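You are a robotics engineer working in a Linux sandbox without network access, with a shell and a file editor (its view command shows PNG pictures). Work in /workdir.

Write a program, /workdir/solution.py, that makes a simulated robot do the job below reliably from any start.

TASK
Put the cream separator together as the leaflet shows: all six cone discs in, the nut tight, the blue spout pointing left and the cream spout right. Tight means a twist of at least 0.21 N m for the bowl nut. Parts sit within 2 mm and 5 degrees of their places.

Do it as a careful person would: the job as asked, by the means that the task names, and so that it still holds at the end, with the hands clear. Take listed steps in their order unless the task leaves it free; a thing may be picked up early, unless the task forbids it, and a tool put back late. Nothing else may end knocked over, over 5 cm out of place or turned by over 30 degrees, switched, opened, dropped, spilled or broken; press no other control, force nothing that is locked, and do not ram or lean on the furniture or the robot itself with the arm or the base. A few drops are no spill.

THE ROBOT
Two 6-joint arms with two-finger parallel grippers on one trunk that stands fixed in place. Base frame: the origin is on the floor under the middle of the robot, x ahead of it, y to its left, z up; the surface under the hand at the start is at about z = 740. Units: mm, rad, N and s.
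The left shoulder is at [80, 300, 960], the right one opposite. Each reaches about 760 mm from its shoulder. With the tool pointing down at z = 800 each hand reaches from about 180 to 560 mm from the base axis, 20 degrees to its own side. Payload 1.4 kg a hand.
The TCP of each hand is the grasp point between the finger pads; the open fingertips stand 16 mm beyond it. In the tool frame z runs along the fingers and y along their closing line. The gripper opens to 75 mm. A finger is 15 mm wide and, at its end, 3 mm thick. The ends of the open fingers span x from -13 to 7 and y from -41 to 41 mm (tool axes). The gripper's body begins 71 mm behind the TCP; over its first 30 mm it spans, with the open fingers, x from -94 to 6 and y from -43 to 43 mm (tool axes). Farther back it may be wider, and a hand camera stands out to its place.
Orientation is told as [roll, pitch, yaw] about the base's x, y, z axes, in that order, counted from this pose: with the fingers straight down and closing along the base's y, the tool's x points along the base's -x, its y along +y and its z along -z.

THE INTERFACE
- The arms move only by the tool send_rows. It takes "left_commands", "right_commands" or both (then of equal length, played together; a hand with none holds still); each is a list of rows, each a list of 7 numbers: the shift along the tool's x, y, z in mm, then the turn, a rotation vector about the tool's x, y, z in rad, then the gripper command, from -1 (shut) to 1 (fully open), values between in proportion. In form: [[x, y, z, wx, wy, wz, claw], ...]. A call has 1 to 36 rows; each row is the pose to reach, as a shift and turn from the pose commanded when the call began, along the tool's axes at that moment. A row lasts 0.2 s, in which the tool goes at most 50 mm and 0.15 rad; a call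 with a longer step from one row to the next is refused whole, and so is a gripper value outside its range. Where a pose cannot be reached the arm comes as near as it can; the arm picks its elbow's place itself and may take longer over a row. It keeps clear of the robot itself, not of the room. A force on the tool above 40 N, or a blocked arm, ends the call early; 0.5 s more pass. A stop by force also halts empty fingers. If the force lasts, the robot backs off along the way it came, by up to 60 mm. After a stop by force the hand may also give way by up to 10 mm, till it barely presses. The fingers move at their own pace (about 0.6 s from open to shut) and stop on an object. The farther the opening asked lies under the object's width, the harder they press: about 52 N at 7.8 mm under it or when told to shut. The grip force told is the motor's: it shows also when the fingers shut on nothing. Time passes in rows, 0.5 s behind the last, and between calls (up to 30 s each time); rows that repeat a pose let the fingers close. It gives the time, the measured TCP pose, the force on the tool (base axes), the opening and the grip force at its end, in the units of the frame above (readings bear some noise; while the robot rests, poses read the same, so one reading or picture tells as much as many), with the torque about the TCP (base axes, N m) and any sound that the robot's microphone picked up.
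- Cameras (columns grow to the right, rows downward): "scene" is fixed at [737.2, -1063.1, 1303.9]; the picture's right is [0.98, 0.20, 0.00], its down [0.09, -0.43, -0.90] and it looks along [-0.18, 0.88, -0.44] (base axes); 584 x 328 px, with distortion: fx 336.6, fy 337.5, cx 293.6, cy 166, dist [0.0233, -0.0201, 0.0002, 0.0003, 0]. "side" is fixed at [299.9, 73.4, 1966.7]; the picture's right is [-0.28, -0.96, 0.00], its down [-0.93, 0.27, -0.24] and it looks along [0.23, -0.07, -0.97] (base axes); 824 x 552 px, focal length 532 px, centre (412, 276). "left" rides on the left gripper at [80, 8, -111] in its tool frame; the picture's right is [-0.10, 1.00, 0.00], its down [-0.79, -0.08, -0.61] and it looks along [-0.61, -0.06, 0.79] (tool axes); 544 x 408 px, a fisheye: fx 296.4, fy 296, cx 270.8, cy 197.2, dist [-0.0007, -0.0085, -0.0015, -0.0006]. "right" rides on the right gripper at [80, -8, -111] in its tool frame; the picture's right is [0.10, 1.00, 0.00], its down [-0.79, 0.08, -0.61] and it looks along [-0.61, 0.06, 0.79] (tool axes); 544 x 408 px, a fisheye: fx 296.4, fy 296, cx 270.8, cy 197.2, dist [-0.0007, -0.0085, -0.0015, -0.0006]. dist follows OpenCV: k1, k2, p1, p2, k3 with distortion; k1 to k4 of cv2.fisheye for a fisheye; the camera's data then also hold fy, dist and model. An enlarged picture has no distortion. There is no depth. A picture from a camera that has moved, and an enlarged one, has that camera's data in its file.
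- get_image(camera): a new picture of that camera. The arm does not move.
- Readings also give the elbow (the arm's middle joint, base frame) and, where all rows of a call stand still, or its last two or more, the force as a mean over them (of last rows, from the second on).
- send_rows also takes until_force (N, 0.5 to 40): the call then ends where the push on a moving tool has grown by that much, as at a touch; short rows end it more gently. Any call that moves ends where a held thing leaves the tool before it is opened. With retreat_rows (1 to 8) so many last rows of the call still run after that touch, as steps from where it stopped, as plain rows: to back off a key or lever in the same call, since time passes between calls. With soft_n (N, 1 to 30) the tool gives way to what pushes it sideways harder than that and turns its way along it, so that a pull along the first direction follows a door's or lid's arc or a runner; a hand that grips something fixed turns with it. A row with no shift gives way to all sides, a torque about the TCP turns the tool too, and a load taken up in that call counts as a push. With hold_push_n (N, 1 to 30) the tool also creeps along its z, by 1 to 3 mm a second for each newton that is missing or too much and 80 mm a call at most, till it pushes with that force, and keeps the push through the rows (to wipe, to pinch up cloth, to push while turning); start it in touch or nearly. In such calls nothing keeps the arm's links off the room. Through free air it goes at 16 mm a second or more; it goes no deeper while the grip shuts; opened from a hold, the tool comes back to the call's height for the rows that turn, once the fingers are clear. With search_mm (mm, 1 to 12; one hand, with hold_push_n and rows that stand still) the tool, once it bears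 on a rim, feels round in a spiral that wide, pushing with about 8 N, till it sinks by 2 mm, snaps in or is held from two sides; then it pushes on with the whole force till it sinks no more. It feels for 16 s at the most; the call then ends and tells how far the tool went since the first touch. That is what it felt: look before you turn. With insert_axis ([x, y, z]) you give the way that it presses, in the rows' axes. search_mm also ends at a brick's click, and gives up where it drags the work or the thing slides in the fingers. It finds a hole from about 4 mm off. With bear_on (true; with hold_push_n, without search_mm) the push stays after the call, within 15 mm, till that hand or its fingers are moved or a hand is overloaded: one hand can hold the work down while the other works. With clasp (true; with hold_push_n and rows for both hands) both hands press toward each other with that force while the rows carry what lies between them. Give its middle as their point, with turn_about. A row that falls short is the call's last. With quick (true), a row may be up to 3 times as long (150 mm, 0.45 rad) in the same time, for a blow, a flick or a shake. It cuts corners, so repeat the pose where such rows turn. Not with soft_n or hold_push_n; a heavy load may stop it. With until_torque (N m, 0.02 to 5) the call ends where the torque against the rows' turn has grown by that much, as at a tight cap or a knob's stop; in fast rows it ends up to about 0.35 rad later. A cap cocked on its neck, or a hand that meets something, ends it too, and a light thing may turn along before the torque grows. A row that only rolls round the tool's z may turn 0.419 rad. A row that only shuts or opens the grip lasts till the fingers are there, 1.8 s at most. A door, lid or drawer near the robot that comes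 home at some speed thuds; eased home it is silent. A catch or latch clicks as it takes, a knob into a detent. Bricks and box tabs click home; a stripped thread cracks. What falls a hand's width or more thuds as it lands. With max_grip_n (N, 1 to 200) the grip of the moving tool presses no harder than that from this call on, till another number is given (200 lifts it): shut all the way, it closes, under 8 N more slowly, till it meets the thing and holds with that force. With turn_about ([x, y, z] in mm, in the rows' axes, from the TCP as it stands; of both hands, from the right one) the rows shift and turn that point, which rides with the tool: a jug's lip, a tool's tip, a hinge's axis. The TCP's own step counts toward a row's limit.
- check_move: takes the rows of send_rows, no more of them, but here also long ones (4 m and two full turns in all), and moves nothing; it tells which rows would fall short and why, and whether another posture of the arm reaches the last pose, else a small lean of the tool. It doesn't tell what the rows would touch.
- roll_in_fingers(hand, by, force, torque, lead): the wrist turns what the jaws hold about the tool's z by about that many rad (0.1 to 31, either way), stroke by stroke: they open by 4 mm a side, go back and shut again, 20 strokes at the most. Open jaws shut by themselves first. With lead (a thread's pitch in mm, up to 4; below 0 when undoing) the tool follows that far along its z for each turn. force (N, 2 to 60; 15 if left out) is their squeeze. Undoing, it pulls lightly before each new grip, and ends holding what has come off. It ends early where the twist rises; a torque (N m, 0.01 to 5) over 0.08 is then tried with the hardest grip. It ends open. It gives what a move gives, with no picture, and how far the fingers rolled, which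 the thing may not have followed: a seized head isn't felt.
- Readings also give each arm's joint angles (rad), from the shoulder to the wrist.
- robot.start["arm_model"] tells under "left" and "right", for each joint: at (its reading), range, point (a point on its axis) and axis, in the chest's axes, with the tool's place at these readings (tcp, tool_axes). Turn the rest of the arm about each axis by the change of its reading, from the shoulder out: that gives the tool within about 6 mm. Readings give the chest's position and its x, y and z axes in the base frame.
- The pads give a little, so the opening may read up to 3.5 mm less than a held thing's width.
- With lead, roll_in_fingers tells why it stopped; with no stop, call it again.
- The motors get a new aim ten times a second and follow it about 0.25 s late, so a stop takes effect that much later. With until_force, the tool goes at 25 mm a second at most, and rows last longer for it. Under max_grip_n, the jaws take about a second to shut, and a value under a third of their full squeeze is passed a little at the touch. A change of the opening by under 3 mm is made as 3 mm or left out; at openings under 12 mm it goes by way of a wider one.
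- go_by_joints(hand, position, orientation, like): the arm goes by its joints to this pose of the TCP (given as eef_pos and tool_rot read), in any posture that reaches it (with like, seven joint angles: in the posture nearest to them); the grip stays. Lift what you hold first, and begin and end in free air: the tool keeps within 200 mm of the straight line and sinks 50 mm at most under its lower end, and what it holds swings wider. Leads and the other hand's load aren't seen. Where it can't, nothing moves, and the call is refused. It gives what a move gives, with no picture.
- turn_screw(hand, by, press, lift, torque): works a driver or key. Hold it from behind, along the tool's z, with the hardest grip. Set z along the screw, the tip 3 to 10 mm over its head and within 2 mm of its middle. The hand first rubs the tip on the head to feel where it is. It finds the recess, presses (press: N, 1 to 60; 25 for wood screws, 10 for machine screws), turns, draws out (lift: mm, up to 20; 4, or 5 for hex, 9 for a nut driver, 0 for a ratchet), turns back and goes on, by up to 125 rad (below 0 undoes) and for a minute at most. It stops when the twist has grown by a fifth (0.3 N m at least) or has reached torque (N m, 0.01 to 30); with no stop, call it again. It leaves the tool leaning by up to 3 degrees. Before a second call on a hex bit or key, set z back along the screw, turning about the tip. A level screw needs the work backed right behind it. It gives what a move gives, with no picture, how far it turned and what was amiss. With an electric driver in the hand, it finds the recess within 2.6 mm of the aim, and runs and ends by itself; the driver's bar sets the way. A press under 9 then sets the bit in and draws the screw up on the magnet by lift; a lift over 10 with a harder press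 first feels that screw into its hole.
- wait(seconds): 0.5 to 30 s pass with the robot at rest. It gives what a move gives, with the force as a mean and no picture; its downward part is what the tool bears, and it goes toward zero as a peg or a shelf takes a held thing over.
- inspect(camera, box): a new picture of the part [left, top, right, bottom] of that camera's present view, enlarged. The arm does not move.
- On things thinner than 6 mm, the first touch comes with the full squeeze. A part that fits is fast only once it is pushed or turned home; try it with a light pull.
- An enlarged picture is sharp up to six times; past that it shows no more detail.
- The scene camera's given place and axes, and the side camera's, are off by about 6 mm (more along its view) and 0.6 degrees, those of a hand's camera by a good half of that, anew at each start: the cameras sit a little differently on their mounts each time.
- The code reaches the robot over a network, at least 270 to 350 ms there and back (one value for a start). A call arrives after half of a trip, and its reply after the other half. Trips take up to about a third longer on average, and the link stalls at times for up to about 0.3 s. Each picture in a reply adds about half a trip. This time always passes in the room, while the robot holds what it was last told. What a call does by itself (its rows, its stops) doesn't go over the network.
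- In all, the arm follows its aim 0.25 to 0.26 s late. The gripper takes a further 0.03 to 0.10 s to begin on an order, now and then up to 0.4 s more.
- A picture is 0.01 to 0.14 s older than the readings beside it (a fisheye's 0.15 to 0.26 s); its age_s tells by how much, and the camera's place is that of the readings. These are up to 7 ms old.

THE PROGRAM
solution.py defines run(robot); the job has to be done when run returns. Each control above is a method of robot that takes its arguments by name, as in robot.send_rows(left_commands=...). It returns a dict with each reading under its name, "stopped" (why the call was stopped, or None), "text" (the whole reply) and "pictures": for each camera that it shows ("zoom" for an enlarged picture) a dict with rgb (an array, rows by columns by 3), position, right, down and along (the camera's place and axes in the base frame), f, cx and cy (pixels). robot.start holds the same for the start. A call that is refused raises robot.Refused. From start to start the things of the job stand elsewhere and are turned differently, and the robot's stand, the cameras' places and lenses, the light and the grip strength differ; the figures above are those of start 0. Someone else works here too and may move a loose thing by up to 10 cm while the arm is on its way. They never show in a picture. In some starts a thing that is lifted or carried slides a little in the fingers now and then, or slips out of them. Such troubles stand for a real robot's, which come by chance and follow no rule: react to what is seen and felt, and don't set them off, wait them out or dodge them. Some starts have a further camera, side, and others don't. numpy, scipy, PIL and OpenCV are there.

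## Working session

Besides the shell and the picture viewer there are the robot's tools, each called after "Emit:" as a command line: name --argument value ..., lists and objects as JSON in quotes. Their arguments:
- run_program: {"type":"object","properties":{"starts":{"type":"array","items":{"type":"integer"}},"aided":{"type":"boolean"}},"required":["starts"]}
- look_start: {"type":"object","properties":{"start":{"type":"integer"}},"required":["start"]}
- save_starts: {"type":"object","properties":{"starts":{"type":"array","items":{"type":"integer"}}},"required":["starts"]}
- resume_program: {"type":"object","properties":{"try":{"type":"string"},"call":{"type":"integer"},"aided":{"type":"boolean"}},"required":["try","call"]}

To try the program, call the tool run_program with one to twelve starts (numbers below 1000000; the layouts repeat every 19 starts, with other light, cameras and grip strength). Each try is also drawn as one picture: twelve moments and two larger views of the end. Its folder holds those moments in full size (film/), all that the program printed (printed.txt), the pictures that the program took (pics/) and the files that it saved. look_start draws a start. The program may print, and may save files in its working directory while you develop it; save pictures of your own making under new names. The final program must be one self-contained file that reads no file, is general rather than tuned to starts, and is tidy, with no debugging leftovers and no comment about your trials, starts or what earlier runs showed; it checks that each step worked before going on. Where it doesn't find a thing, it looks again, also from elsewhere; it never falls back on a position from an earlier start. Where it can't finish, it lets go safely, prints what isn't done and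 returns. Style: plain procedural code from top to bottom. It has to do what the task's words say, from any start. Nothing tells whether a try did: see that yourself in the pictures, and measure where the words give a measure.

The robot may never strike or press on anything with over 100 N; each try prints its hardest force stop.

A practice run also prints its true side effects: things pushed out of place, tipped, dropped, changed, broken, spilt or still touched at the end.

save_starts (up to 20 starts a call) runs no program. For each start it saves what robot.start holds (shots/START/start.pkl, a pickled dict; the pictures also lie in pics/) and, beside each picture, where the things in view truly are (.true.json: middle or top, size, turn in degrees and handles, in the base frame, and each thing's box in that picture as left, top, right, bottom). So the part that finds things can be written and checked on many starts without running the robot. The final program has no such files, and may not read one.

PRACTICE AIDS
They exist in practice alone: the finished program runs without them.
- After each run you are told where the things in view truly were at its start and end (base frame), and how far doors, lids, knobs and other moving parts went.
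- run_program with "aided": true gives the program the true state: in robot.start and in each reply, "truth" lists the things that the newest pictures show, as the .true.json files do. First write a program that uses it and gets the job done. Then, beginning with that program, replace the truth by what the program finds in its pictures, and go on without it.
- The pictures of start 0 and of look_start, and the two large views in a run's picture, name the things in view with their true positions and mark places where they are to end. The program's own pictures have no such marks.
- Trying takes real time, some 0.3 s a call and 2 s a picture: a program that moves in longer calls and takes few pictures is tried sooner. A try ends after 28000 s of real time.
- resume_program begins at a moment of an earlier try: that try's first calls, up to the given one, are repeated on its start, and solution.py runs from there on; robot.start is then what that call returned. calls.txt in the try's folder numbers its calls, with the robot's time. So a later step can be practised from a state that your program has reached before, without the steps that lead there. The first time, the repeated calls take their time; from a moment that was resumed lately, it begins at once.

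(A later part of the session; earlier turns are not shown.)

Emit:
run_program --starts '[137,138,140,141,142,143,144,145]'

```text
start 137: the program ran to its end; ended at 1714 s after 677 calls; force stops 0; side effects: none; picture: runs/049_start137/film.png
truly, at the start (base frame, mm): sealing ring middle [437.0, 328.0, 762.0], turned -97.0 degrees; cone disc middle [426.0, 241.0, 769.0], turned -97.0 degrees; cone disc middle [416.0, 154.0, 769.0], turned -97.0 degrees; cone disc middle [405.0, 66.0, 769.0], turned -97.0 degrees; cone disc middle [526.0, 318.0, 769.0], turned -97.0 degrees; cone disc middle [515.0, 230.0, 769.0], turned -97.0 degrees; cone disc middle [505.0, 143.0, 769.0], turned -97.0 degrees; necked disc middle [494.0, 56.0, 778.0], turned -97.0 degrees; bowl hood middle [491.0, -130.0, 773.0], turned -84.0 degrees; milk spout middle [659.0, 141.0, 770.0], turned -84.0 degrees; cream spout middle [426.0, -286.0, 761.0], turned -89.0 degrees; float chamber middle [696.0, -210.0, 768.0], turned -132.0 degrees; float middle [504.0, -440.0, 752.0], turned 87.0 degrees; milk can middle [799.0, -486.0, 783.0], turned 53.0 degrees; bowl nut middle [457.0, -43.0, 746.0], turned 161.0 degrees; peg board middle [465.0, 192.0, 760.0], turned -97.0 degrees
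truly, at the end (base frame, mm): sealing ring middle [595.0, -100.0, 850.0], turned -175.0 degrees; cone disc middle [595.0, -100.0, 871.0], turned -135.0 degrees; cone disc middle [595.0, -100.0, 867.0], turned -145.0 degrees; cone disc middle [594.0, -100.0, 863.0], turned -115.0 degrees; cone disc middle [595.0, -100.0, 882.0], turned -104.0 degrees; cone disc middle [595.0, -100.0, 878.0], turned -143.0 degrees; cone disc middle [595.0, -100.0, 875.0], turned -130.0 degrees; necked disc middle [595.0, -100.0, 896.0], turned -114.0 degrees; milk spout middle [596.0, -63.0, 870.0], turned 90.0 degrees; cream spout middle [596.0, -137.0, 897.0], turned -90.0 degrees; float chamber middle [595.0, -100.0, 940.0], turned -136.0 degrees; float middle [595.0, -101.0, 950.0], turned 121.0 degrees; milk can middle [595.0, -100.0, 1003.0], turned 78.0 degrees; peg board middle [465.0, 192.0, 760.0], turned -97.0 degrees
truly, parts that move: separator crank turns from 0 (shut) to 360 (open) degrees: -0 at the start, -0 to -0 on the way, -0 at the end
The separator is put together.
calls 677 clock 1711.3 wall 09:00 09:21

start 138: the program ran to its end; ended at 1978 s after 752 calls; force stops 0; side effects: none; picture: runs/049_start138/film.png
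truly, at the start (base frame, mm): sealing ring middle [432.0, 464.0, 762.0], turned -91.0 degrees; cone disc middle [430.0, 376.0, 769.0], turned -91.0 degrees; cone disc middle [429.0, 288.0, 769.0], turned -91.0 degrees; cone disc middle [427.0, 200.0, 769.0], turned -91.0 degrees; cone disc middle [522.0, 462.0, 769.0], turned -91.0 degrees; cone disc middle [520.0, 374.0, 769.0], turned -91.0 degrees; cone disc middle [519.0, 286.0, 769.0], turned -91.0 degrees; necked disc middle [517.0, 198.0, 778.0], turned -91.0 degrees; bowl hood middle [481.0, 13.0, 773.0], turned -174.0 degrees; milk spout middle [680.0, 236.0, 770.0], turned 121.0 degrees; cream spout middle [541.0, -225.0, 761.0], turned -65.0 degrees; float chamber middle [773.0, -49.0, 768.0], turned 61.0 degrees; float middle [488.0, -451.0, 752.0], turned -83.0 degrees; milk can middle [709.0, -452.0, 783.0], turned 178.0 degrees; bowl nut middle [413.0, -66.0, 746.0], turned -48.0 degrees; peg board middle [474.0, 331.0, 760.0], turned -91.0 degrees
truly, at the end (base frame, mm): sealing ring middle [594.0, 0.0, 850.0], turned -168.0 degrees; cone disc middle [595.0, 0.0, 871.0], turned 180.0 degrees; cone disc middle [595.0, 0.0, 867.0], turned -132.0 degrees; cone disc middle [595.0, 0.0, 863.0], turned -114.0 degrees; cone disc middle [595.0, 0.0, 883.0], turned -133.0 degrees; cone disc middle [595.0, 0.0, 879.0], turned -143.0 degrees; cone disc middle [595.0, 0.0, 875.0], turned -125.0 degrees; necked disc middle [595.0, 0.0, 896.0], turned -111.0 degrees; bowl hood middle [595.0, -1.0, 885.0], turned -175.0 degrees; milk spout middle [597.0, 36.0, 870.0], turned 88.0 degrees; cream spout middle [594.0, -37.0, 897.0], turned -92.0 degrees; float chamber middle [595.0, 0.0, 940.0], turned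 40.0 degrees; float middle [595.0, -1.0, 950.0], turned -33.0 degrees; milk can middle [595.0, 0.0, 1003.0], turned -145.0 degrees; bowl nut middle [595.0, 0.0, 925.0], turned 57.0 degrees; peg board middle [474.0, 331.0, 760.0], turned -91.0 degrees
truly, parts that move: separator crank turns from 0 (shut) to 360 (open) degrees: -0 at the start, -0 to -0 on the way, -0 at the end
The separator is put together.
calls 752 clock 1974.5 wall 09:00 09:25

start 140: the program ran to its end; ended at 1864 s after 721 calls; force stops 0; side effects: none; picture: runs/049_start140/film.png
truly, at the start (base frame, mm): sealing ring middle [450.0, 340.0, 762.0], turned -92.0 degrees; cone disc middle [448.0, 252.0, 769.0], turned -92.0 degrees; cone disc middle [445.0, 164.0, 769.0], turned -92.0 degrees; cone disc middle [442.0, 76.0, 769.0], turned -92.0 degrees; cone disc middle [540.0, 337.0, 769.0], turned -92.0 degrees; cone disc middle [538.0, 249.0, 769.0], turned -92.0 degrees; cone disc middle [535.0, 161.0, 769.0], turned -92.0 degrees; necked disc middle [532.0, 73.0, 778.0], turned -92.0 degrees; bowl hood middle [491.0, -71.0, 773.0], turned 93.0 degrees; milk spout middle [719.0, 139.0, 770.0], turned -21.0 degrees; cream spout middle [490.0, -244.0, 761.0], turned -77.0 degrees; float chamber middle [713.0, -163.0, 768.0], turned 143.0 degrees; float middle [457.0, -412.0, 752.0], turned -147.0 degrees; milk can middle [730.0, -448.0, 783.0], turned 102.0 degrees; bowl nut middle [421.0, -34.0, 746.0], turned -98.0 degrees; peg board middle [491.0, 206.0, 760.0], turned -92.0 degrees
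truly, at the end (base frame, mm): sealing ring middle [645.0, -49.0, 850.0], turned -157.0 degrees; cone disc middle [645.0, -50.0, 867.0], turned -118.0 degrees; cone disc middle [645.0, -50.0, 871.0], turned -129.0 degrees; cone disc middle [645.0, -50.0, 863.0], turned -106.0 degrees; cone disc middle [645.0, -50.0, 878.0], turned -104.0 degrees; cone disc middle [645.0, -50.0, 875.0], turned -109.0 degrees; cone disc middle [645.0, -50.0, 882.0], turned -88.0 degrees; necked disc middle [645.0, -50.0, 895.0], turned -83.0 degrees; bowl hood middle [645.0, -51.0, 885.0], turned 85.0 degrees; milk spout middle [645.0, -12.0, 870.0], turned 90.0 degrees; cream spout middle [644.0, -86.0, 897.0], turned -92.0 degrees; float chamber middle [645.0, -49.0, 940.0], turned 131.0 degrees; float middle [644.0, -50.0, 950.0], turned -100.0 degrees; milk can middle [645.0, -49.0, 1003.0], turned 143.0 degrees; bowl nut middle [645.0, -50.0, 925.0], turned -29.0 degrees; peg board middle [491.0, 206.0, 760.0], turned -92.0 degrees
truly, parts that move: separator crank turns from 0 (shut) to 360 (open) degrees: -0 at the start, -0 to -0 on the way, -0 at the end
The separator is put together.
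calls 721 clock 1860.9 wall 08:59 09:22

start 141: the program ran to its end; ended at 1797 s after 710 calls; force stops 0; side effects: none; picture: runs/049_start141/film.png
truly, at the start (base frame, mm): sealing ring middle [404.0, 320.0, 762.0], turned -89.0 degrees; cone disc middle [407.0, 232.0, 769.0], turned -89.0 degrees; cone disc middle [409.0, 144.0, 769.0], turned -89.0 degrees; cone disc middle [411.0, 56.0, 769.0], turned -89.0 degrees; cone disc middle [494.0, 322.0, 769.0], turned -89.0 degrees; cone disc middle [497.0, 234.0, 769.0], turned -89.0 degrees; cone disc middle [499.0, 146.0, 769.0], turned -89.0 degrees; necked disc middle [501.0, 58.0, 778.0], turned -89.0 degrees; bowl hood middle [612.0, 9.0, 773.0], turned -109.0 degrees; milk spout middle [642.0, 215.0, 770.0], turned 105.0 degrees; cream spout middle [517.0, -260.0, 761.0], turned -97.0 degrees; float chamber middle [794.0, -229.0, 768.0], turned -105.0 degrees; float middle [440.0, -553.0, 752.0], turned -94.0 degrees; milk can middle [700.0, -530.0, 783.0], turned -60.0 degrees; bowl nut middle [482.0, -33.0, 746.0], turned 37.0 degrees; peg board middle [453.0, 189.0, 760.0], turned -89.0 degrees
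truly, at the end (base frame, mm): sealing ring middle [595.0, -100.0, 850.0], turned -87.0 degrees; cone disc middle [595.0, -100.0, 863.0], turned -124.0 degrees; cone disc middle [594.0, -100.0, 871.0], turned -125.0 degrees; cone disc middle [595.0, -100.0, 867.0], turned -119.0 degrees; cone disc middle [595.0, -100.0, 878.0], turned -107.0 degrees; cone disc middle [594.0, -100.0, 875.0], turned -115.0 degrees; cone disc middle [595.0, -100.0, 882.0], turned -137.0 degrees; necked disc middle [595.0, -100.0, 895.0], turned -107.0 degrees; bowl hood middle [595.0, -100.0, 885.0], turned -117.0 degrees; milk spout middle [596.0, -63.0, 870.0], turned 88.0 degrees; cream spout middle [596.0, -137.0, 897.0], turned -89.0 degrees; float chamber middle [595.0, -100.0, 940.0], turned -91.0 degrees; float middle [595.0, -100.0, 950.0], turned -42.0 degrees; milk can middle [594.0, -101.0, 1003.0], turned -25.0 degrees; bowl nut middle [595.0, -100.0, 925.0], turned 130.0 degrees; peg board middle [453.0, 189.0, 760.0], turned -89.0 degrees
truly, parts that move: separator crank turns from 0 (shut) to 360 (open) degrees: -0 at the start, -0 to -0 on the way, -0 at the end
The separator is put together.
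calls 710 clock 1794.2 wall 08:59 09:23

start 142: the program ran to its end; ended at 1737 s after 699 calls; force stops 0; side effects: none; picture: runs/049_start142/film.png
truly, at the start (base frame, mm): sealing ring middle [404.0, 325.0, 762.0], turned -92.0 degrees; cone disc middle [402.0, 238.0, 769.0], turned -92.0 degrees; cone disc middle [399.0, 150.0, 769.0], turned -92.0 degrees; cone disc middle [397.0, 62.0, 769.0], turned -92.0 degrees; cone disc middle [494.0, 323.0, 769.0], turned -92.0 degrees; cone disc middle [492.0, 235.0, 769.0], turned -92.0 degrees; cone disc middle [489.0, 147.0, 769.0], turned -92.0 degrees; necked disc middle [487.0, 59.0, 778.0], turned -92.0 degrees; bowl hood middle [598.0, 24.0, 773.0], turned -72.0 degrees; milk spout middle [646.0, 247.0, 770.0], turned 72.0 degrees; cream spout middle [481.0, -276.0, 761.0], turned 14.0 degrees; float chamber middle [772.0, -156.0, 768.0], turned -9.0 degrees; float middle [420.0, -548.0, 752.0], turned -175.0 degrees; milk can middle [616.0, -484.0, 783.0], turned -86.0 degrees; bowl nut middle [450.0, -63.0, 746.0], turned -160.0 degrees; peg board middle [445.0, 192.0, 760.0], turned -92.0 degrees
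truly, at the end (base frame, mm): sealing ring middle [595.0, -100.0, 850.0], turned -163.0 degrees; cone disc middle [595.0, -100.0, 871.0], turned -132.0 degrees; cone disc middle [595.0, -100.0, 867.0], turned -131.0 degrees; cone disc middle [595.0, -100.0, 863.0], turned -127.0 degrees; cone disc middle [595.0, -100.0, 883.0], turned -106.0 degrees; cone disc middle [595.0, -100.0, 879.0], turned -116.0 degrees; cone disc middle [595.0, -100.0, 875.0], turned -145.0 degrees; necked disc middle [595.0, -100.0, 896.0], turned -110.0 degrees; bowl hood middle [595.0, -99.0, 885.0], turned -59.0 degrees; milk spout middle [595.0, -64.0, 870.0], turned 90.0 degrees; cream spout middle [593.0, -137.0, 897.0], turned -92.0 degrees; float chamber middle [595.0, -100.0, 940.0], turned 0.0 degrees; float middle [595.0, -100.0, 950.0], turned -125.0 degrees; milk can middle [595.0, -100.0, 1003.0], turned -54.0 degrees; bowl nut middle [595.0, -100.0, 925.0], turned -96.0 degrees; peg board middle [445.0, 192.0, 760.0], turned -92.0 degrees
truly, parts that move: separator crank turns from 0 (shut) to 360 (open) degrees: -0 at the start, -0 to -0 on the way, -0 at the end
The hood has left the fingers.
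The separator is put together.
calls 699 clock 1734.1 wall 08:59 09:22

start 143: the program ran to its end; ended at 2234 s after 855 calls; force stops 0; side effects: none; picture: runs/049_start143/film.png
truly, at the start (base frame, mm): sealing ring middle [456.0, 461.0, 762.0], turned -90.0 degrees; cone disc middle [457.0, 373.0, 769.0], turned -90.0 degrees; cone disc middle [458.0, 285.0, 769.0], turned -90.0 degrees; cone disc middle [458.0, 197.0, 769.0], turned -90.0 degrees; cone disc middle [546.0, 461.0, 769.0], turned -90.0 degrees; cone disc middle [547.0, 373.0, 769.0], turned -90.0 degrees; cone disc middle [548.0, 285.0, 769.0], turned -90.0 degrees; necked disc middle [548.0, 197.0, 778.0], turned -90.0 degrees; bowl hood middle [503.0, 70.0, 773.0], turned 68.0 degrees; milk spout middle [684.0, 337.0, 770.0], turned 96.0 degrees; cream spout middle [537.0, -179.0, 761.0], turned 88.0 degrees; float chamber middle [765.0, -99.0, 768.0], turned -141.0 degrees; float middle [557.0, -413.0, 752.0], turned -176.0 degrees; milk can middle [762.0, -344.0, 783.0], turned 96.0 degrees; bowl nut middle [419.0, 37.0, 746.0], turned 126.0 degrees; peg board middle [502.0, 329.0, 760.0], turned -90.0 degrees
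truly, at the end (base frame, mm): sealing ring middle [646.0, 50.0, 850.0], turned -155.0 degrees; cone disc middle [645.0, 49.0, 863.0], turned -136.0 degrees; cone disc middle [645.0, 50.0, 871.0], turned -115.0 degrees; cone disc middle [645.0, 50.0, 867.0], turned -110.0 degrees; cone disc middle [645.0, 50.0, 878.0], turned -123.0 degrees; cone disc middle [645.0, 50.0, 882.0], turned -105.0 degrees; necked disc middle [645.0, 50.0, 895.0], turned -105.0 degrees; bowl hood middle [646.0, 50.0, 885.0], turned 71.0 degrees; milk spout middle [644.0, 86.0, 870.0], turned 90.0 degrees; cream spout middle [645.0, 13.0, 897.0], turned -90.0 degrees; float chamber middle [645.0, 50.0, 940.0], turned -114.0 degrees; float middle [644.0, 50.0, 950.0], turned -107.0 degrees; milk can middle [645.0, 50.0, 1003.0], turned 142.0 degrees; bowl nut middle [645.0, 50.0, 925.0], turned -149.0 degrees; peg board middle [502.0, 329.0, 760.0], turned -90.0 degrees
truly, parts that move: separator crank turns from 0 (shut) to 360 (open) degrees: -0 at the start, -0 to -0 on the way, -0 at the end
The separator is put together.
calls 855 clock 2230.9 wall 09:00 09:29

start 144: the program ran to its end; ended at 2009 s after 780 calls; force stops 0; side effects: none; picture: runs/049_start144/film.png
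truly, at the start (base frame, mm): sealing ring middle [428.0, 343.0, 762.0], turned -95.0 degrees; cone disc middle [421.0, 255.0, 769.0], turned -95.0 degrees; cone disc middle [413.0, 168.0, 769.0], turned -95.0 degrees; cone disc middle [406.0, 80.0, 769.0], turned -95.0 degrees; cone disc middle [518.0, 335.0, 769.0], turned -95.0 degrees; cone disc middle [510.0, 248.0, 769.0], turned -95.0 degrees; cone disc middle [503.0, 160.0, 769.0], turned -95.0 degrees; necked disc middle [496.0, 72.0, 778.0], turned -95.0 degrees; bowl hood middle [751.0, -44.0, 773.0], turned -176.0 degrees; milk spout middle [644.0, 142.0, 770.0], turned 95.0 degrees; cream spout middle [437.0, -280.0, 761.0], turned -89.0 degrees; float chamber middle [706.0, -243.0, 768.0], turned -47.0 degrees; float middle [486.0, -553.0, 752.0], turned -176.0 degrees; milk can middle [678.0, -501.0, 783.0], turned 140.0 degrees; bowl nut middle [425.0, -55.0, 746.0], turned -134.0 degrees; peg board middle [462.0, 208.0, 760.0], turned -95.0 degrees
truly, at the end (base frame, mm): sealing ring middle [596.0, -100.0, 850.0], turned -171.0 degrees; cone disc middle [595.0, -100.0, 871.0], turned -127.0 degrees; cone disc middle [595.0, -100.0, 867.0], turned -133.0 degrees; cone disc middle [595.0, -100.0, 863.0], turned -126.0 degrees; cone disc middle [595.0, -99.0, 882.0], turned -102.0 degrees; cone disc middle [595.0, -99.0, 878.0], turned -138.0 degrees; cone disc middle [595.0, -100.0, 875.0], turned -144.0 degrees; necked disc middle [595.0, -100.0, 895.0], turned -113.0 degrees; bowl hood middle [594.0, -100.0, 885.0], turned 179.0 degrees; milk spout middle [595.0, -63.0, 870.0], turned 91.0 degrees; cream spout middle [596.0, -137.0, 897.0], turned -88.0 degrees; float chamber middle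 [595.0, -100.0, 940.0], turned -45.0 degrees; float middle [595.0, -100.0, 950.0], turned -125.0 degrees; milk can middle [595.0, -100.0, 1003.0], turned 176.0 degrees; bowl nut middle [595.0, -100.0, 925.0], turned -57.0 degrees; peg board middle [462.0, 208.0, 760.0], turned -95.0 degrees
truly, parts that move: separator crank turns from 0 (shut) to 360 (open) degrees: -0 at the start, -0 to -0 on the way, -0 at the end
The separator is put together.
calls 780 clock 2005.4 wall 08:59 09:25

start 145: the program ran to its end; ended at 1845 s after 711 calls; force stops 0; side effects: none; picture: runs/049_start145/film.png
truly, at the start (base frame, mm): sealing ring middle [445.0, 375.0, 762.0], turned -89.0 degrees; cone disc middle [448.0, 287.0, 769.0], turned -89.0 degrees; cone disc middle [450.0, 199.0, 769.0], turned -89.0 degrees; cone disc middle [452.0, 111.0, 769.0], turned -89.0 degrees; cone disc middle [535.0, 377.0, 769.0], turned -89.0 degrees; cone disc middle [537.0, 289.0, 769.0], turned -89.0 degrees; cone disc middle [540.0, 201.0, 769.0], turned -89.0 degrees; necked disc middle [542.0, 113.0, 778.0], turned -89.0 degrees; bowl hood middle [534.0, -31.0, 773.0], turned 47.0 degrees; milk spout middle [711.0, 224.0, 770.0], turned -100.0 degrees; cream spout middle [499.0, -287.0, 761.0], turned -92.0 degrees; float chamber middle [787.0, -141.0, 768.0], turned 139.0 degrees; float middle [522.0, -534.0, 752.0], turned 151.0 degrees; milk can middle [745.0, -393.0, 783.0], turned 37.0 degrees; bowl nut middle [448.0, -149.0, 746.0], turned 48.0 degrees; peg board middle [494.0, 244.0, 760.0], turned -89.0 degrees
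truly, at the end (base frame, mm): sealing ring middle [646.0, -50.0, 850.0], turned -165.0 degrees; cone disc middle [645.0, -50.0, 867.0], turned -139.0 degrees; cone disc middle [645.0, -50.0, 863.0], turned -139.0 degrees; cone disc middle [645.0, -50.0, 882.0], turned -101.0 degrees; cone disc middle [645.0, -50.0, 875.0], turned -111.0 degrees; cone disc middle [645.0, -50.0, 878.0], turned -107.0 degrees; necked disc middle [645.0, -50.0, 895.0], turned -112.0 degrees; milk spout middle [645.0, -13.0, 870.0], turned 91.0 degrees; cream spout middle [647.0, -87.0, 897.0], turned -88.0 degrees; float chamber middle [645.0, -50.0, 940.0], turned 118.0 degrees; float middle [646.0, -50.0, 950.0], turned -153.0 degrees; milk can middle [644.0, -50.0, 1003.0], turned 75.0 degrees; bowl nut middle [645.0, -50.0, 925.0], turned 123.0 degrees; peg board middle [493.0, 244.0, 760.0], turned -89.0 degrees
truly, parts that move: separator crank turns from 0 (shut) to 360 (open) degrees: -0 at the start, -0 to -0 on the way, -0 at the end
The necked disc has left the fingers.
The separator is put together.
calls 711 clock 1842.0 wall 09:00 09:22
```

```bash
cd /workdir && cp -r src tmp/v6 && wc -l src/*.py && cat src/01_geometry.py src/02_shapes.py src/03_pictures.py
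```

```text
    88 src/01_geometry.py
   135 src/02_shapes.py
   148 src/03_pictures.py
    41 src/04_arm.py
   164 src/05_belief.py
   240 src/06_seeing.py
   144 src/07_finding.py
   127 src/08_moving.py
   140 src/09_room.py
   245 src/10_planning.py
   508 src/11_handling.py
   110 src/12_job.py
  2090 total
"""Puts the cream separator together. Units: mm, rad, N. Poses are 4 x 4 matrices."""
from itertools import product
from types import SimpleNamespace

import cv2
import numpy as np
from scipy.ndimage import gaussian_filter1d
from scipy.spatial.transform import Rotation

TABLE = 740.0
SIDE = {'left': 1.0, 'right': -1.0}
DOWN = np.diag([-1.0, 1.0, -1.0])
DEG = np.pi / 180


# ---------------------------------------------------------------- poses

def pose(place=(0, 0, 0), axes=np.eye(3)):
    T = np.zeros(np.broadcast_shapes(np.shape(place)[:-1], axes.shape[:-2]) + (4, 4))
    T[..., :3, :3], T[..., :3, 3], T[..., 3, 3] = axes, place, 1
    return T


def turn(vector):
    return cv2.Rodrigues(np.array(vector, float))[0]


def turn_vector(axes):
    return Rotation.from_matrix(axes).as_rotvec()


def spin(axis, angle):
    c, s = np.cos(angle), np.sin(angle)
    i, j = (axis + 1) % 3, (axis + 2) % 3
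    R = np.zeros(np.shape(angle) + (3, 3))
    R[..., axis, axis], R[..., i, i], R[..., i, j], R[..., j, i], R[..., j, j] = 1, c, -s, s, c
    return R


def inverse(T):
    return pose(-T[:3, 3] @ T[:3, :3], T[:3, :3].T)


def carry_points(T, points):
    if T.ndim > 2:
        return points @ np.swapaxes(T[..., :3, :3], -1, -2) + T[..., None, :3, 3]
    return np.asarray(points, float) @ T[:3, :3].T + T[:3, 3]


def shifted(T, shift):
    return pose(T[..., :3, 3] + shift, T[..., :3, :3])


def raised(T, height):
    return shifted(T, [0, 0, height])


def nudged(T, change):
    """T shifted by change[:3] and turned about its own origin by change[3:], in the outer frame's axes."""
    return pose(T[..., :3, 3] + change[:3], turn(change[3:]) @ T[..., :3, :3])


def difference(T, origin):
    return np.r_[T[:3, 3] - origin[:3, 3], turn_vector(T[:3, :3] @ origin[:3, :3].T)]


def wrap(angle):
    return (angle + np.pi) % (2 * np.pi) - np.pi


def yaw_of(T):
    return np.arctan2(T[1, 0], T[0, 0])


def lean_of(T):
    return np.arccos(np.clip(T[2, 2], -1, 1))


def circle(radius, height, count):
    angle = np.arange(count) * 2 * np.pi / count
    return np.c_[radius * np.cos(angle), radius * np.sin(angle), np.full(count, height)]


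def tool_axes(tilt, heading):
    """Fingers tilted from straight down toward the heading, closing along a level line."""
    return spin(2, heading) @ spin(1, -tilt) @ DOWN


# ---------------------------------------------------------------- shapes of the parts
# Every part is a turned shape: (radius, height, edge weight) round its section, anticlockwise.

SECTION = {
    'base': [(0, 0, 0), (72, 0, .6), (71.8, 7.6, .6), (50, 16, 0), (43, 35, 0), (42, 94, 0), (61.4, 94, 1), (61.5, 106, 1),
             (58.5, 106, .7), (58.5, 100, 0), (37, 100, 0), (37, 108, 1), (31, 108, .5), (31, 110.5, .7), (16, 128, .7),
             (8.85, 128, .5), (8.85, 186, .5), (7.35, 189, 1), (0, 189, 0)],
    'ring': [(31.6, 0, 1), (36, 0, 1), (36, 4, 1), (31.6, 4, 1)],
    'disc': [(28, 0, 0), (30, 0, 1), (30, 1.45, 1), (16, 18.1, 1), (9.5, 18.1, 1), (9.5, 16.5, 0), (15, 16.5, 0)],
    'necked disc': [(28, 0, 0), (30, 0, 1), (30, 1.45, 1), (16, 18.1, 1), (12.5, 18.1, .5), (12.5, 36.2, 1),
                    (9.5, 36.2, 1), (9.5, 16.5, 0), (15, 16.5, 0)],
    'hood': [(32, 0, 0), (35, 0, 1), (35, 30, 1), (16.5, 52, 1), (16.5, 67, 1), (9.45, 67, 1), (9.45, 50, 0),
             (32, 28, 0)],
    'nut': [(9.3, 0, 0), (15.1, 0, 1), (15.1, 12, 1), (9.3, 12, 1)],
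    'milk spout': [(48, 0, 0), (57, 0, .5), (57, 6, 0), (61.5, 6, 1), (61.5, 42, 1), (58.4, 42.2, 1), (58.4, 9, 0),
                   (50.3, 8.6, .3), (33, 60, 1), (30.7, 60.1, 1)],
    'cream spout': [(49, 0, 0), (57, 0, .5), (57, 6, 0), (61.5, 6, 1), (61.45, 42, 1), (58.4, 42.2, 1), (58.4, 9.5, 0),
                    (51, 9.5, .3), (21.1, 42.3, 1), (18.5, 42, 1)],
    'chamber': [(0, 0, 0), (56.6, 0, .5), (56.6, 6, 0), (61.5, 6, 1), (61.45, 9, 1), (36.05, 26, 1), (35.95, 56, 1),
                (33, 56.1, 1), (33, 26, .5), (0, 26, 0)],
    'float': [(0, 0.7, 0), (29, 0.7, 1), (29, 8.5, 1), (5.9, 12, .5), (5.9, 24.3, 1), (0, 24.3, 0)],
    'can': [(0, 0, 0), (31, 0, .3), (31, 8, 0), (38, 8, .01), (66.2, 24.5, .3), (81.7, 42, 1), (87, 84, .01),
            (88.6, 86, 1), (84.5, 86, 1), (78.5, 43.5, .3), (30, 9, 0), (0, 9, 0)],
    'tube': [(0, 0, 0), (7, 0, .01), (7, 68, .01), (5.6, 71.9, .01), (2.2, 74.4, .01), (0, 74.4, 0)],
    'board': [(0, 0, 0), (56, 0, 0), (56, 8, 0), (0, 8, 0)],
    'peg': [(0, 0, 0), (12, 0, 0), (12, 41, 0), (0, 41, 0)],
    'bar': [(0, 0, 0), (4.5, 0, 0), (4.5, 36, 0), (0, 36, 0)],
    'crank': [(0, 0, 0), (20, 0, 0), (20, 92, 0), (0, 92, 0)],
    'handle': [(0, 0, 0), (11, 0, 0), (11, 135, 0), (0, 135, 0)],
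}
SECTION = {kind: np.array(rows, float) for kind, rows in SECTION.items()}
TUBE = pose((61.5, 0, 22), spin(1, np.pi / 2 + 0.134))
RADIUS = {kind: rows[:, 0].max() for kind, rows in SECTION.items()}
HEIGHT = {kind: rows[:, 1].max() for kind, rows in SECTION.items()}
DISCS = [f'disc {n}' for n in range(1, 7)]
STACK = ['milk spout', 'cream spout', 'chamber']
ORDER = ['ring', *DISCS, 'necked disc', 'hood', 'nut', *STACK, 'float', 'can']
POINTING = {'milk spout': np.pi / 2, 'cream spout': -np.pi / 2}

# A finger's outline as the hand's camera sees it, in tool axes, y counted outward from its pad.
FINGER_INNER = np.array([(6.7, 0, 14.6), (-4.6, 0, 14.9), (-19.5, 0, -2.8), (-32.2, 0, -24)])
FINGER_OUTER = np.array([(6.4, 2.7, 15), (6.4, 7.55, -11.9), (6.6, 16, -32.6), (6.5, 23, -48.9), (10.1, 22.7, -58.9)])


def kind_of(name):
    return 'disc' if name in DISCS else name


def solids(kind, T):
    """The turned shapes that make up a part, each with its pose."""
    return [(kind, T), ('tube', T @ TUBE)] if kind in POINTING else [(kind, T)]


def hidden(points, eye, section):
    """Which points a turned shape hides from the eye (all in the shape's frame)."""
    sight = eye - points
    r0, z0 = section[:, 0:1], section[:, 1:2]
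    r1, z1 = np.roll(r0, -1), np.roll(z0, -1)
    z1 = np.where(np.abs(z1 - z0) < 0.02, z0 + 0.02, z1)
    slope = (r1 - r0) / (z1 - z0)
    u, v = r0 + slope * (points[:, 2] - z0), slope * sight[:, 2]
    a = (sight[:, :2] ** 2).sum(1) - v * v
    b = (points[:, :2] * sight[:, :2]).sum(1) - u * v
    c = (points[:, :2] ** 2).sum(1) - u * u
    covered = np.zeros(len(points), bool)
    with np.errstate(all='ignore'):
        root = np.sqrt(b * b - a * c)
        for s in ((-b - root) / a, (-b + root) / a):
            z = points[:, 2] + s * sight[:, 2]
            covered |= ((s > 0) & (s < 1) & ((z - z0) * (z - z1) < 0)).any(0)
    return covered


def unblocked(points, blockers):
    """Which points none of the turned shapes hides (points and poses in the camera's frame)."""
    shown = np.ones(len(points), bool)
    for shape, T in blockers:
        shown &= ~hidden(carry_points(inverse(T), points), inverse(T)[:3, 3], SECTION[shape])
    return shown


def turned_edges(kind, eye, step):
    """The edges of a turned shape that show from the eye: points, directions and weights in its frame."""
    section = SECTION[kind]
    corner, weight = section[:, :2], section[:, 2]
    run = np.roll(corner, -1, 0) - corner
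    length = np.linalg.norm(run, axis=1)
    normal = np.c_[run[:, 1], -run[:, 0]] / length[:, None]
    rows = []
    for i in np.flatnonzero(weight):
        count = max(12, int(2 * np.pi * corner[i, 0] / step))
        angle = np.arange(count) * 2 * np.pi / count
        toward = np.c_[eye[0] * np.cos(angle) + eye[1] * np.sin(angle), np.full(count, eye[2])] - corner[i]
        crease = (toward @ normal[i] > 0) & (toward @ normal[i - 1] > 0)
        strength = weight[i] * np.where(crease, 0.05 if kind == 'ring' else 0.6, 1)
        rows.append(np.c_[angle, strength, np.tile(np.r_[corner[i], normal[i] + normal[i - 1], 0, 0, 1], (count, 1))])
        if normal[i, 0] < 0.2 or length[i] < 2 or not weight[(i + 1) % len(weight)]:
            continue
        graze = (normal[i] @ corner[i] - normal[i, 1] * eye[2]) / (normal[i, 0] * np.hypot(*eye[:2]) + 1e-9)
        if abs(graze) < 0.98:
            count = max(1, int(length[i] / step))
            along = corner[i] + (np.arange(count)[:, None] + 0.5) / count * run[i]
            for sign in (-1, 1):
                angle = np.arctan2(eye[1], eye[0]) + sign * np.arccos(graze)
                rows.append(np.c_[np.tile([angle, 1], (count, 1)), along,
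                                  np.tile(np.r_[normal[i], run[i] / length[i], 0], (count, 1))])
    angle, strength, r, z, out_r, out_z, run_r, run_z, around = np.vstack(rows).T
    c, s = np.cos(angle), np.sin(angle)
    points = np.c_[r * c, r * s, z]
    shown = ~hidden(points + 0.1 * np.c_[out_r * c, out_r * s, out_z], eye, section)
    return points[shown], np.c_[run_r * c - around * s, run_r * s + around * c, run_z][shown], strength[shown]


def part_edges(kind, shape, T, step, blockers):
    """The edges of one of a part's solids that show past its other solid and the blockers, in the part's frame.
    T and the blockers' poses are in the camera's frame."""
    local = dict(solids(kind, np.eye(4)))[shape]
    points, directions, weights = turned_edges(shape, inverse(T @ local)[:3, 3], step)
    shown = unblocked(0.998 * carry_points(T @ local, points), [s for s in solids(kind, T) if s[0] != shape] + blockers)
    return carry_points(local, points[shown]), directions[shown] @ local[:3, :3].T, weights[shown]


def finger_edges(opening):
    points, directions = [], []
    tip = FINGER_OUTER[0] * [1, 0, 1] + [[0, 0.5, 0], [0, 2, 0]]
    for line, counts in ((FINGER_INNER, (3, 10, 5)), (FINGER_OUTER, (10, 6, 3, 3)), (tip, (4,))):
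        for a, b, count in zip(line, line[1:], counts):
            along = a + (np.arange(count)[:, None] + 0.5) / count * (b - a) + [0, opening / 2, 0]
            for sign in (1, -1):
                points.append(along * [1, sign, 1])
                directions.append(np.tile((b - a) / np.linalg.norm(b - a) * [1, sign, 1], (count, 1)))
    points = np.vstack(points)
    return points, np.vstack(directions), np.ones(len(points))


# ---------------------------------------------------------------- pictures and edges

BINS = 12


def project(picture, points):
    """Pixels of points given in the camera's frame."""
    x, y, z = np.moveaxis(points, -1, 0)
    if picture.get('model') == 'fisheye':
        r = np.hypot(x, y) + 1e-9
        angle = np.arctan2(r, z)
        scale = angle * np.polyval([*picture['dist'][::-1], 1], angle ** 2) / r
    else:
        scale = 1 / np.maximum(z, 1)
        if picture.get('dist') is not None:
            scale = scale * np.polyval([*picture['dist'][1::-1], 1], np.minimum((x * x + y * y) * scale ** 2, 2))
    return np.stack([picture['f'] * x * scale + picture['cx'],
                     picture.get('fy', picture['f']) * y * scale + picture['cy']], -1)


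def camera_pose(picture):
    u, _, vt = np.linalg.svd(np.array([picture['right'], picture['down'], picture['along']], float).T)
    return pose(picture['position'], u @ vt)


def sample(image, pixels):
    pixels = pixels.astype(np.float32)
    return cv2.remap(image, pixels[..., 0], pixels[..., 1], cv2.INTER_LINEAR, borderMode=cv2.BORDER_REPLICATE)


def find_edges(picture):
    """Adds a softened picture, and maps of its thin edges and of their directions."""
    soft = cv2.GaussianBlur(np.sqrt(picture['rgb'].astype(np.float32) + 4), (0, 0), 0.9)
    gx, gy = cv2.Sobel(soft, -1, 1, 0) / 8, cv2.Sobel(soft, -1, 0, 1) / 8
    xx, xy, yy = [cv2.GaussianBlur(a.sum(2), (0, 0), 0.8) for a in (gx * gx, gx * gy, gy * gy)]
    size, angle = np.sqrt(np.hypot(xx - yy, 2 * xy)), 0.5 * np.arctan2(2 * xy, xx - yy)
    noise = float(np.percentile(np.sqrt(xx + yy), 35))
    grid = np.stack(np.meshgrid(np.arange(size.shape[1]), np.arange(size.shape[0])), -1).astype(np.float32)
    across = np.stack([np.cos(angle), np.sin(angle)], -1)
    near = {k: sample(size, grid + k * across) for k in (-3, -1, 1, 3)}
    sharp = size - 0.7 * np.minimum(near[3], near[-3])
    edge = (size >= np.maximum(near[1], near[-1])) * sharp ** 2 / (sharp ** 2 + (2 * noise + 0.03) ** 2)
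    edge = edge / np.abs(across).max(2) * picture['free']
    picture.update(soft=soft, noise=noise, levels={}, thin=edge, direction=angle * BINS / np.pi % BINS)


def edge_level(picture, blur):
    """The edges of each direction, spread by `blur` pixels, less their local mean so that clutter scores nothing."""
    if blur not in picture['levels']:
        shrink, maps = max(1, blur // 2), []
        for k in range(BINS):
            off = BINS / 2 - np.abs(np.abs(picture['direction'] - k) - BINS / 2)
            edge = picture['thin'] * np.clip(1.5 - off, 0, 1)
            edge = edge[:edge.shape[0] // shrink * shrink, :edge.shape[1] // shrink * shrink]
            edge = cv2.resize(edge, None, fx=1 / shrink, fy=1 / shrink, interpolation=cv2.INTER_AREA)
            edge = np.minimum(cv2.GaussianBlur(edge, (0, 0), blur / shrink) * blur * 2.5, 1)
            window = (8 * blur // shrink) | 1
            maps.append(np.pad(edge - 0.7 * cv2.blur(edge, (window, window)), 1))
        picture['levels'][blur] = shrink, np.array(maps, np.float16)
    return picture['levels'][blur]


def edge_score(picture, blur, pixels, normals, weights):
    """How well outlines (one to each row of pixels) lie on the picture's edges, from 0 to about 0.7."""
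    shrink, maps = edge_level(picture, blur)
    _, rows, columns = maps.shape
    direction = np.round(np.arctan2(normals[:, 1], normals[:, 0]) * BINS / np.pi).astype(np.int32) % BINS
    x = np.clip((pixels[..., 0] + 0.5) / shrink + 1, 0, columns - 1).astype(np.int32)
    y = np.clip((pixels[..., 1] + 0.5) / shrink + 1, 0, rows - 1).astype(np.int32)
    return maps.ravel()[(direction * rows + y) * columns + x] @ (weights / weights.sum()).astype(np.float32)


def drawn(picture, T, edges):
    """Edges of a body whose pose in the camera is T: pixels, normals, weights, and how the pixels move with T."""
    points = carry_points(T, edges[0])
    pixels = project(picture, points)
    rows, columns = picture['free'].shape
    at = np.clip(np.round(pixels).astype(int), 0, [columns - 1, rows - 1])
    keep = picture['free'][at[:, 1], at[:, 0]] & (points[:, 2] > 5)
    points, pixels = points[keep], pixels[keep]
    slope = np.stack([project(picture, points + 0.05 * e) - pixels for e in np.eye(3)], -1) / 0.05
    along = np.einsum('nij,nj->ni', slope, edges[1][keep] @ T[:3, :3].T)
    normals = np.c_[along[:, 1], -along[:, 0]] / (np.linalg.norm(along, axis=1, keepdims=True) + 1e-9)
    moves = np.concatenate([slope, np.cross((points - T[:3, 3])[:, None], slope)], -1)
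    return pixels, normals, edges[2][keep], moves


def best_few(guesses, scores, count, scale, gap):
    order = np.argsort(-scores)[:600]
    guesses, scores = guesses[order], scores[order]
    alive, kept = np.ones(len(order), bool), []
    while alive.any() and len(kept) < count:
        kept.append(np.argmax(alive))
        alive &= np.linalg.norm((guesses - guesses[kept[-1]]) * scale, axis=1) > gap
    return guesses[kept], scores[kept]


def search(picture, pixels, normals, weights, moves):
    """The best few changes, in standard deviations, that lay the outline on the picture's edges; coarse to fine."""
    across = np.einsum('ni,nik->nk', normals, moves)
    values, modes = np.linalg.eigh((across * weights[:, None]).T @ across / weights.sum())
    reach = np.sqrt(np.maximum(values[-6:], 1e-9))
    modes = modes[:, -6:]
    flat = (moves @ modes).reshape(-1, len(reach)).T.astype(np.float32)
    pixels = pixels.astype(np.float32)

    def score(guesses, blur):
        placed = pixels + (guesses.astype(np.float32) @ flat).reshape(len(guesses), -1, 2)
        return edge_score(picture, blur, placed, normals, weights) - 0.004 * (guesses ** 2).sum(1)

    blur = 1
    while blur < 32 and np.prod(np.maximum(1, 5 * reach / blur)) > 6000:
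        blur *= 2
    counts = np.maximum(1, np.round(5.2 * reach / blur)).astype(int)
    guesses = np.stack(np.meshgrid(*[(np.arange(n) - (n - 1) / 2) * 5.4 / n for n in counts]), -1)
    guesses = guesses.reshape(-1, len(reach))
    guesses = guesses[(guesses ** 2).sum(1) < 12]
    scores, count, dice = score(guesses, blur), 24, np.random.default_rng(0)
    while blur:
        guesses = best_few(guesses, scores, count, reach, 1.5 * blur)[0]
        finer = max(1, blur // 2)
        scores = score(guesses, finer)
        for spread in (0.6, 0.4, 0.25):
            tries = dice.normal(size=(len(guesses), 50, len(reach))) * spread * np.minimum(blur / reach, 1.3)
            tries += guesses[:, None]
            results = score(tries.reshape(-1, len(reach)), finer).reshape(len(guesses), -1)
            better = results.max(1) > scores
            guesses[better] = tries[np.arange(len(guesses)), results.argmax(1)][better]
            scores = np.maximum(scores, results.max(1))
        blur, count = blur // 2, max(8, count * 2 // 3)
    return best_few(guesses, scores, 3, reach, 2)[0] @ modes.T


def edge_offsets(picture, pixels, normals, half):
    """How far along each normal the nearest clear edge lies, and how clear it is."""
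    steps = np.arange(-half - 1, half + 2)
    line = pixels[:, None] + steps[:, None] * normals[:, None]
    sideways = np.c_[-normals[:, 1], normals[:, 0]][:, None]
    strip = sum(sample(picture['soft'], line + k * sideways) for k in (-2, -1, 0, 1, 2)) / 5
    contrast = np.linalg.norm(strip[:, 2:] - strip[:, :-2], axis=2)
    a, b, c = contrast[:, :-2], contrast[:, 1:-1], contrast[:, 2:]
    merit = ((b >= a) & (b > c)) * b / (b + 0.3) * np.exp(-0.5 * (steps[2:-2] / (0.6 * half)) ** 2)
    at = np.arange(len(merit)), merit.argmax(1)
    a, b, c = a[at], b[at], c[at]
    offsets = steps[2:-2][at[1]] + np.clip(0.5 * (a - c) / np.minimum(a - 2 * b + c, -1e-6), -0.5, 0.5)
    return offsets, (merit[at] > 0) * b * b / (b * b + (3 * picture['noise'] + 0.08) ** 2)
```

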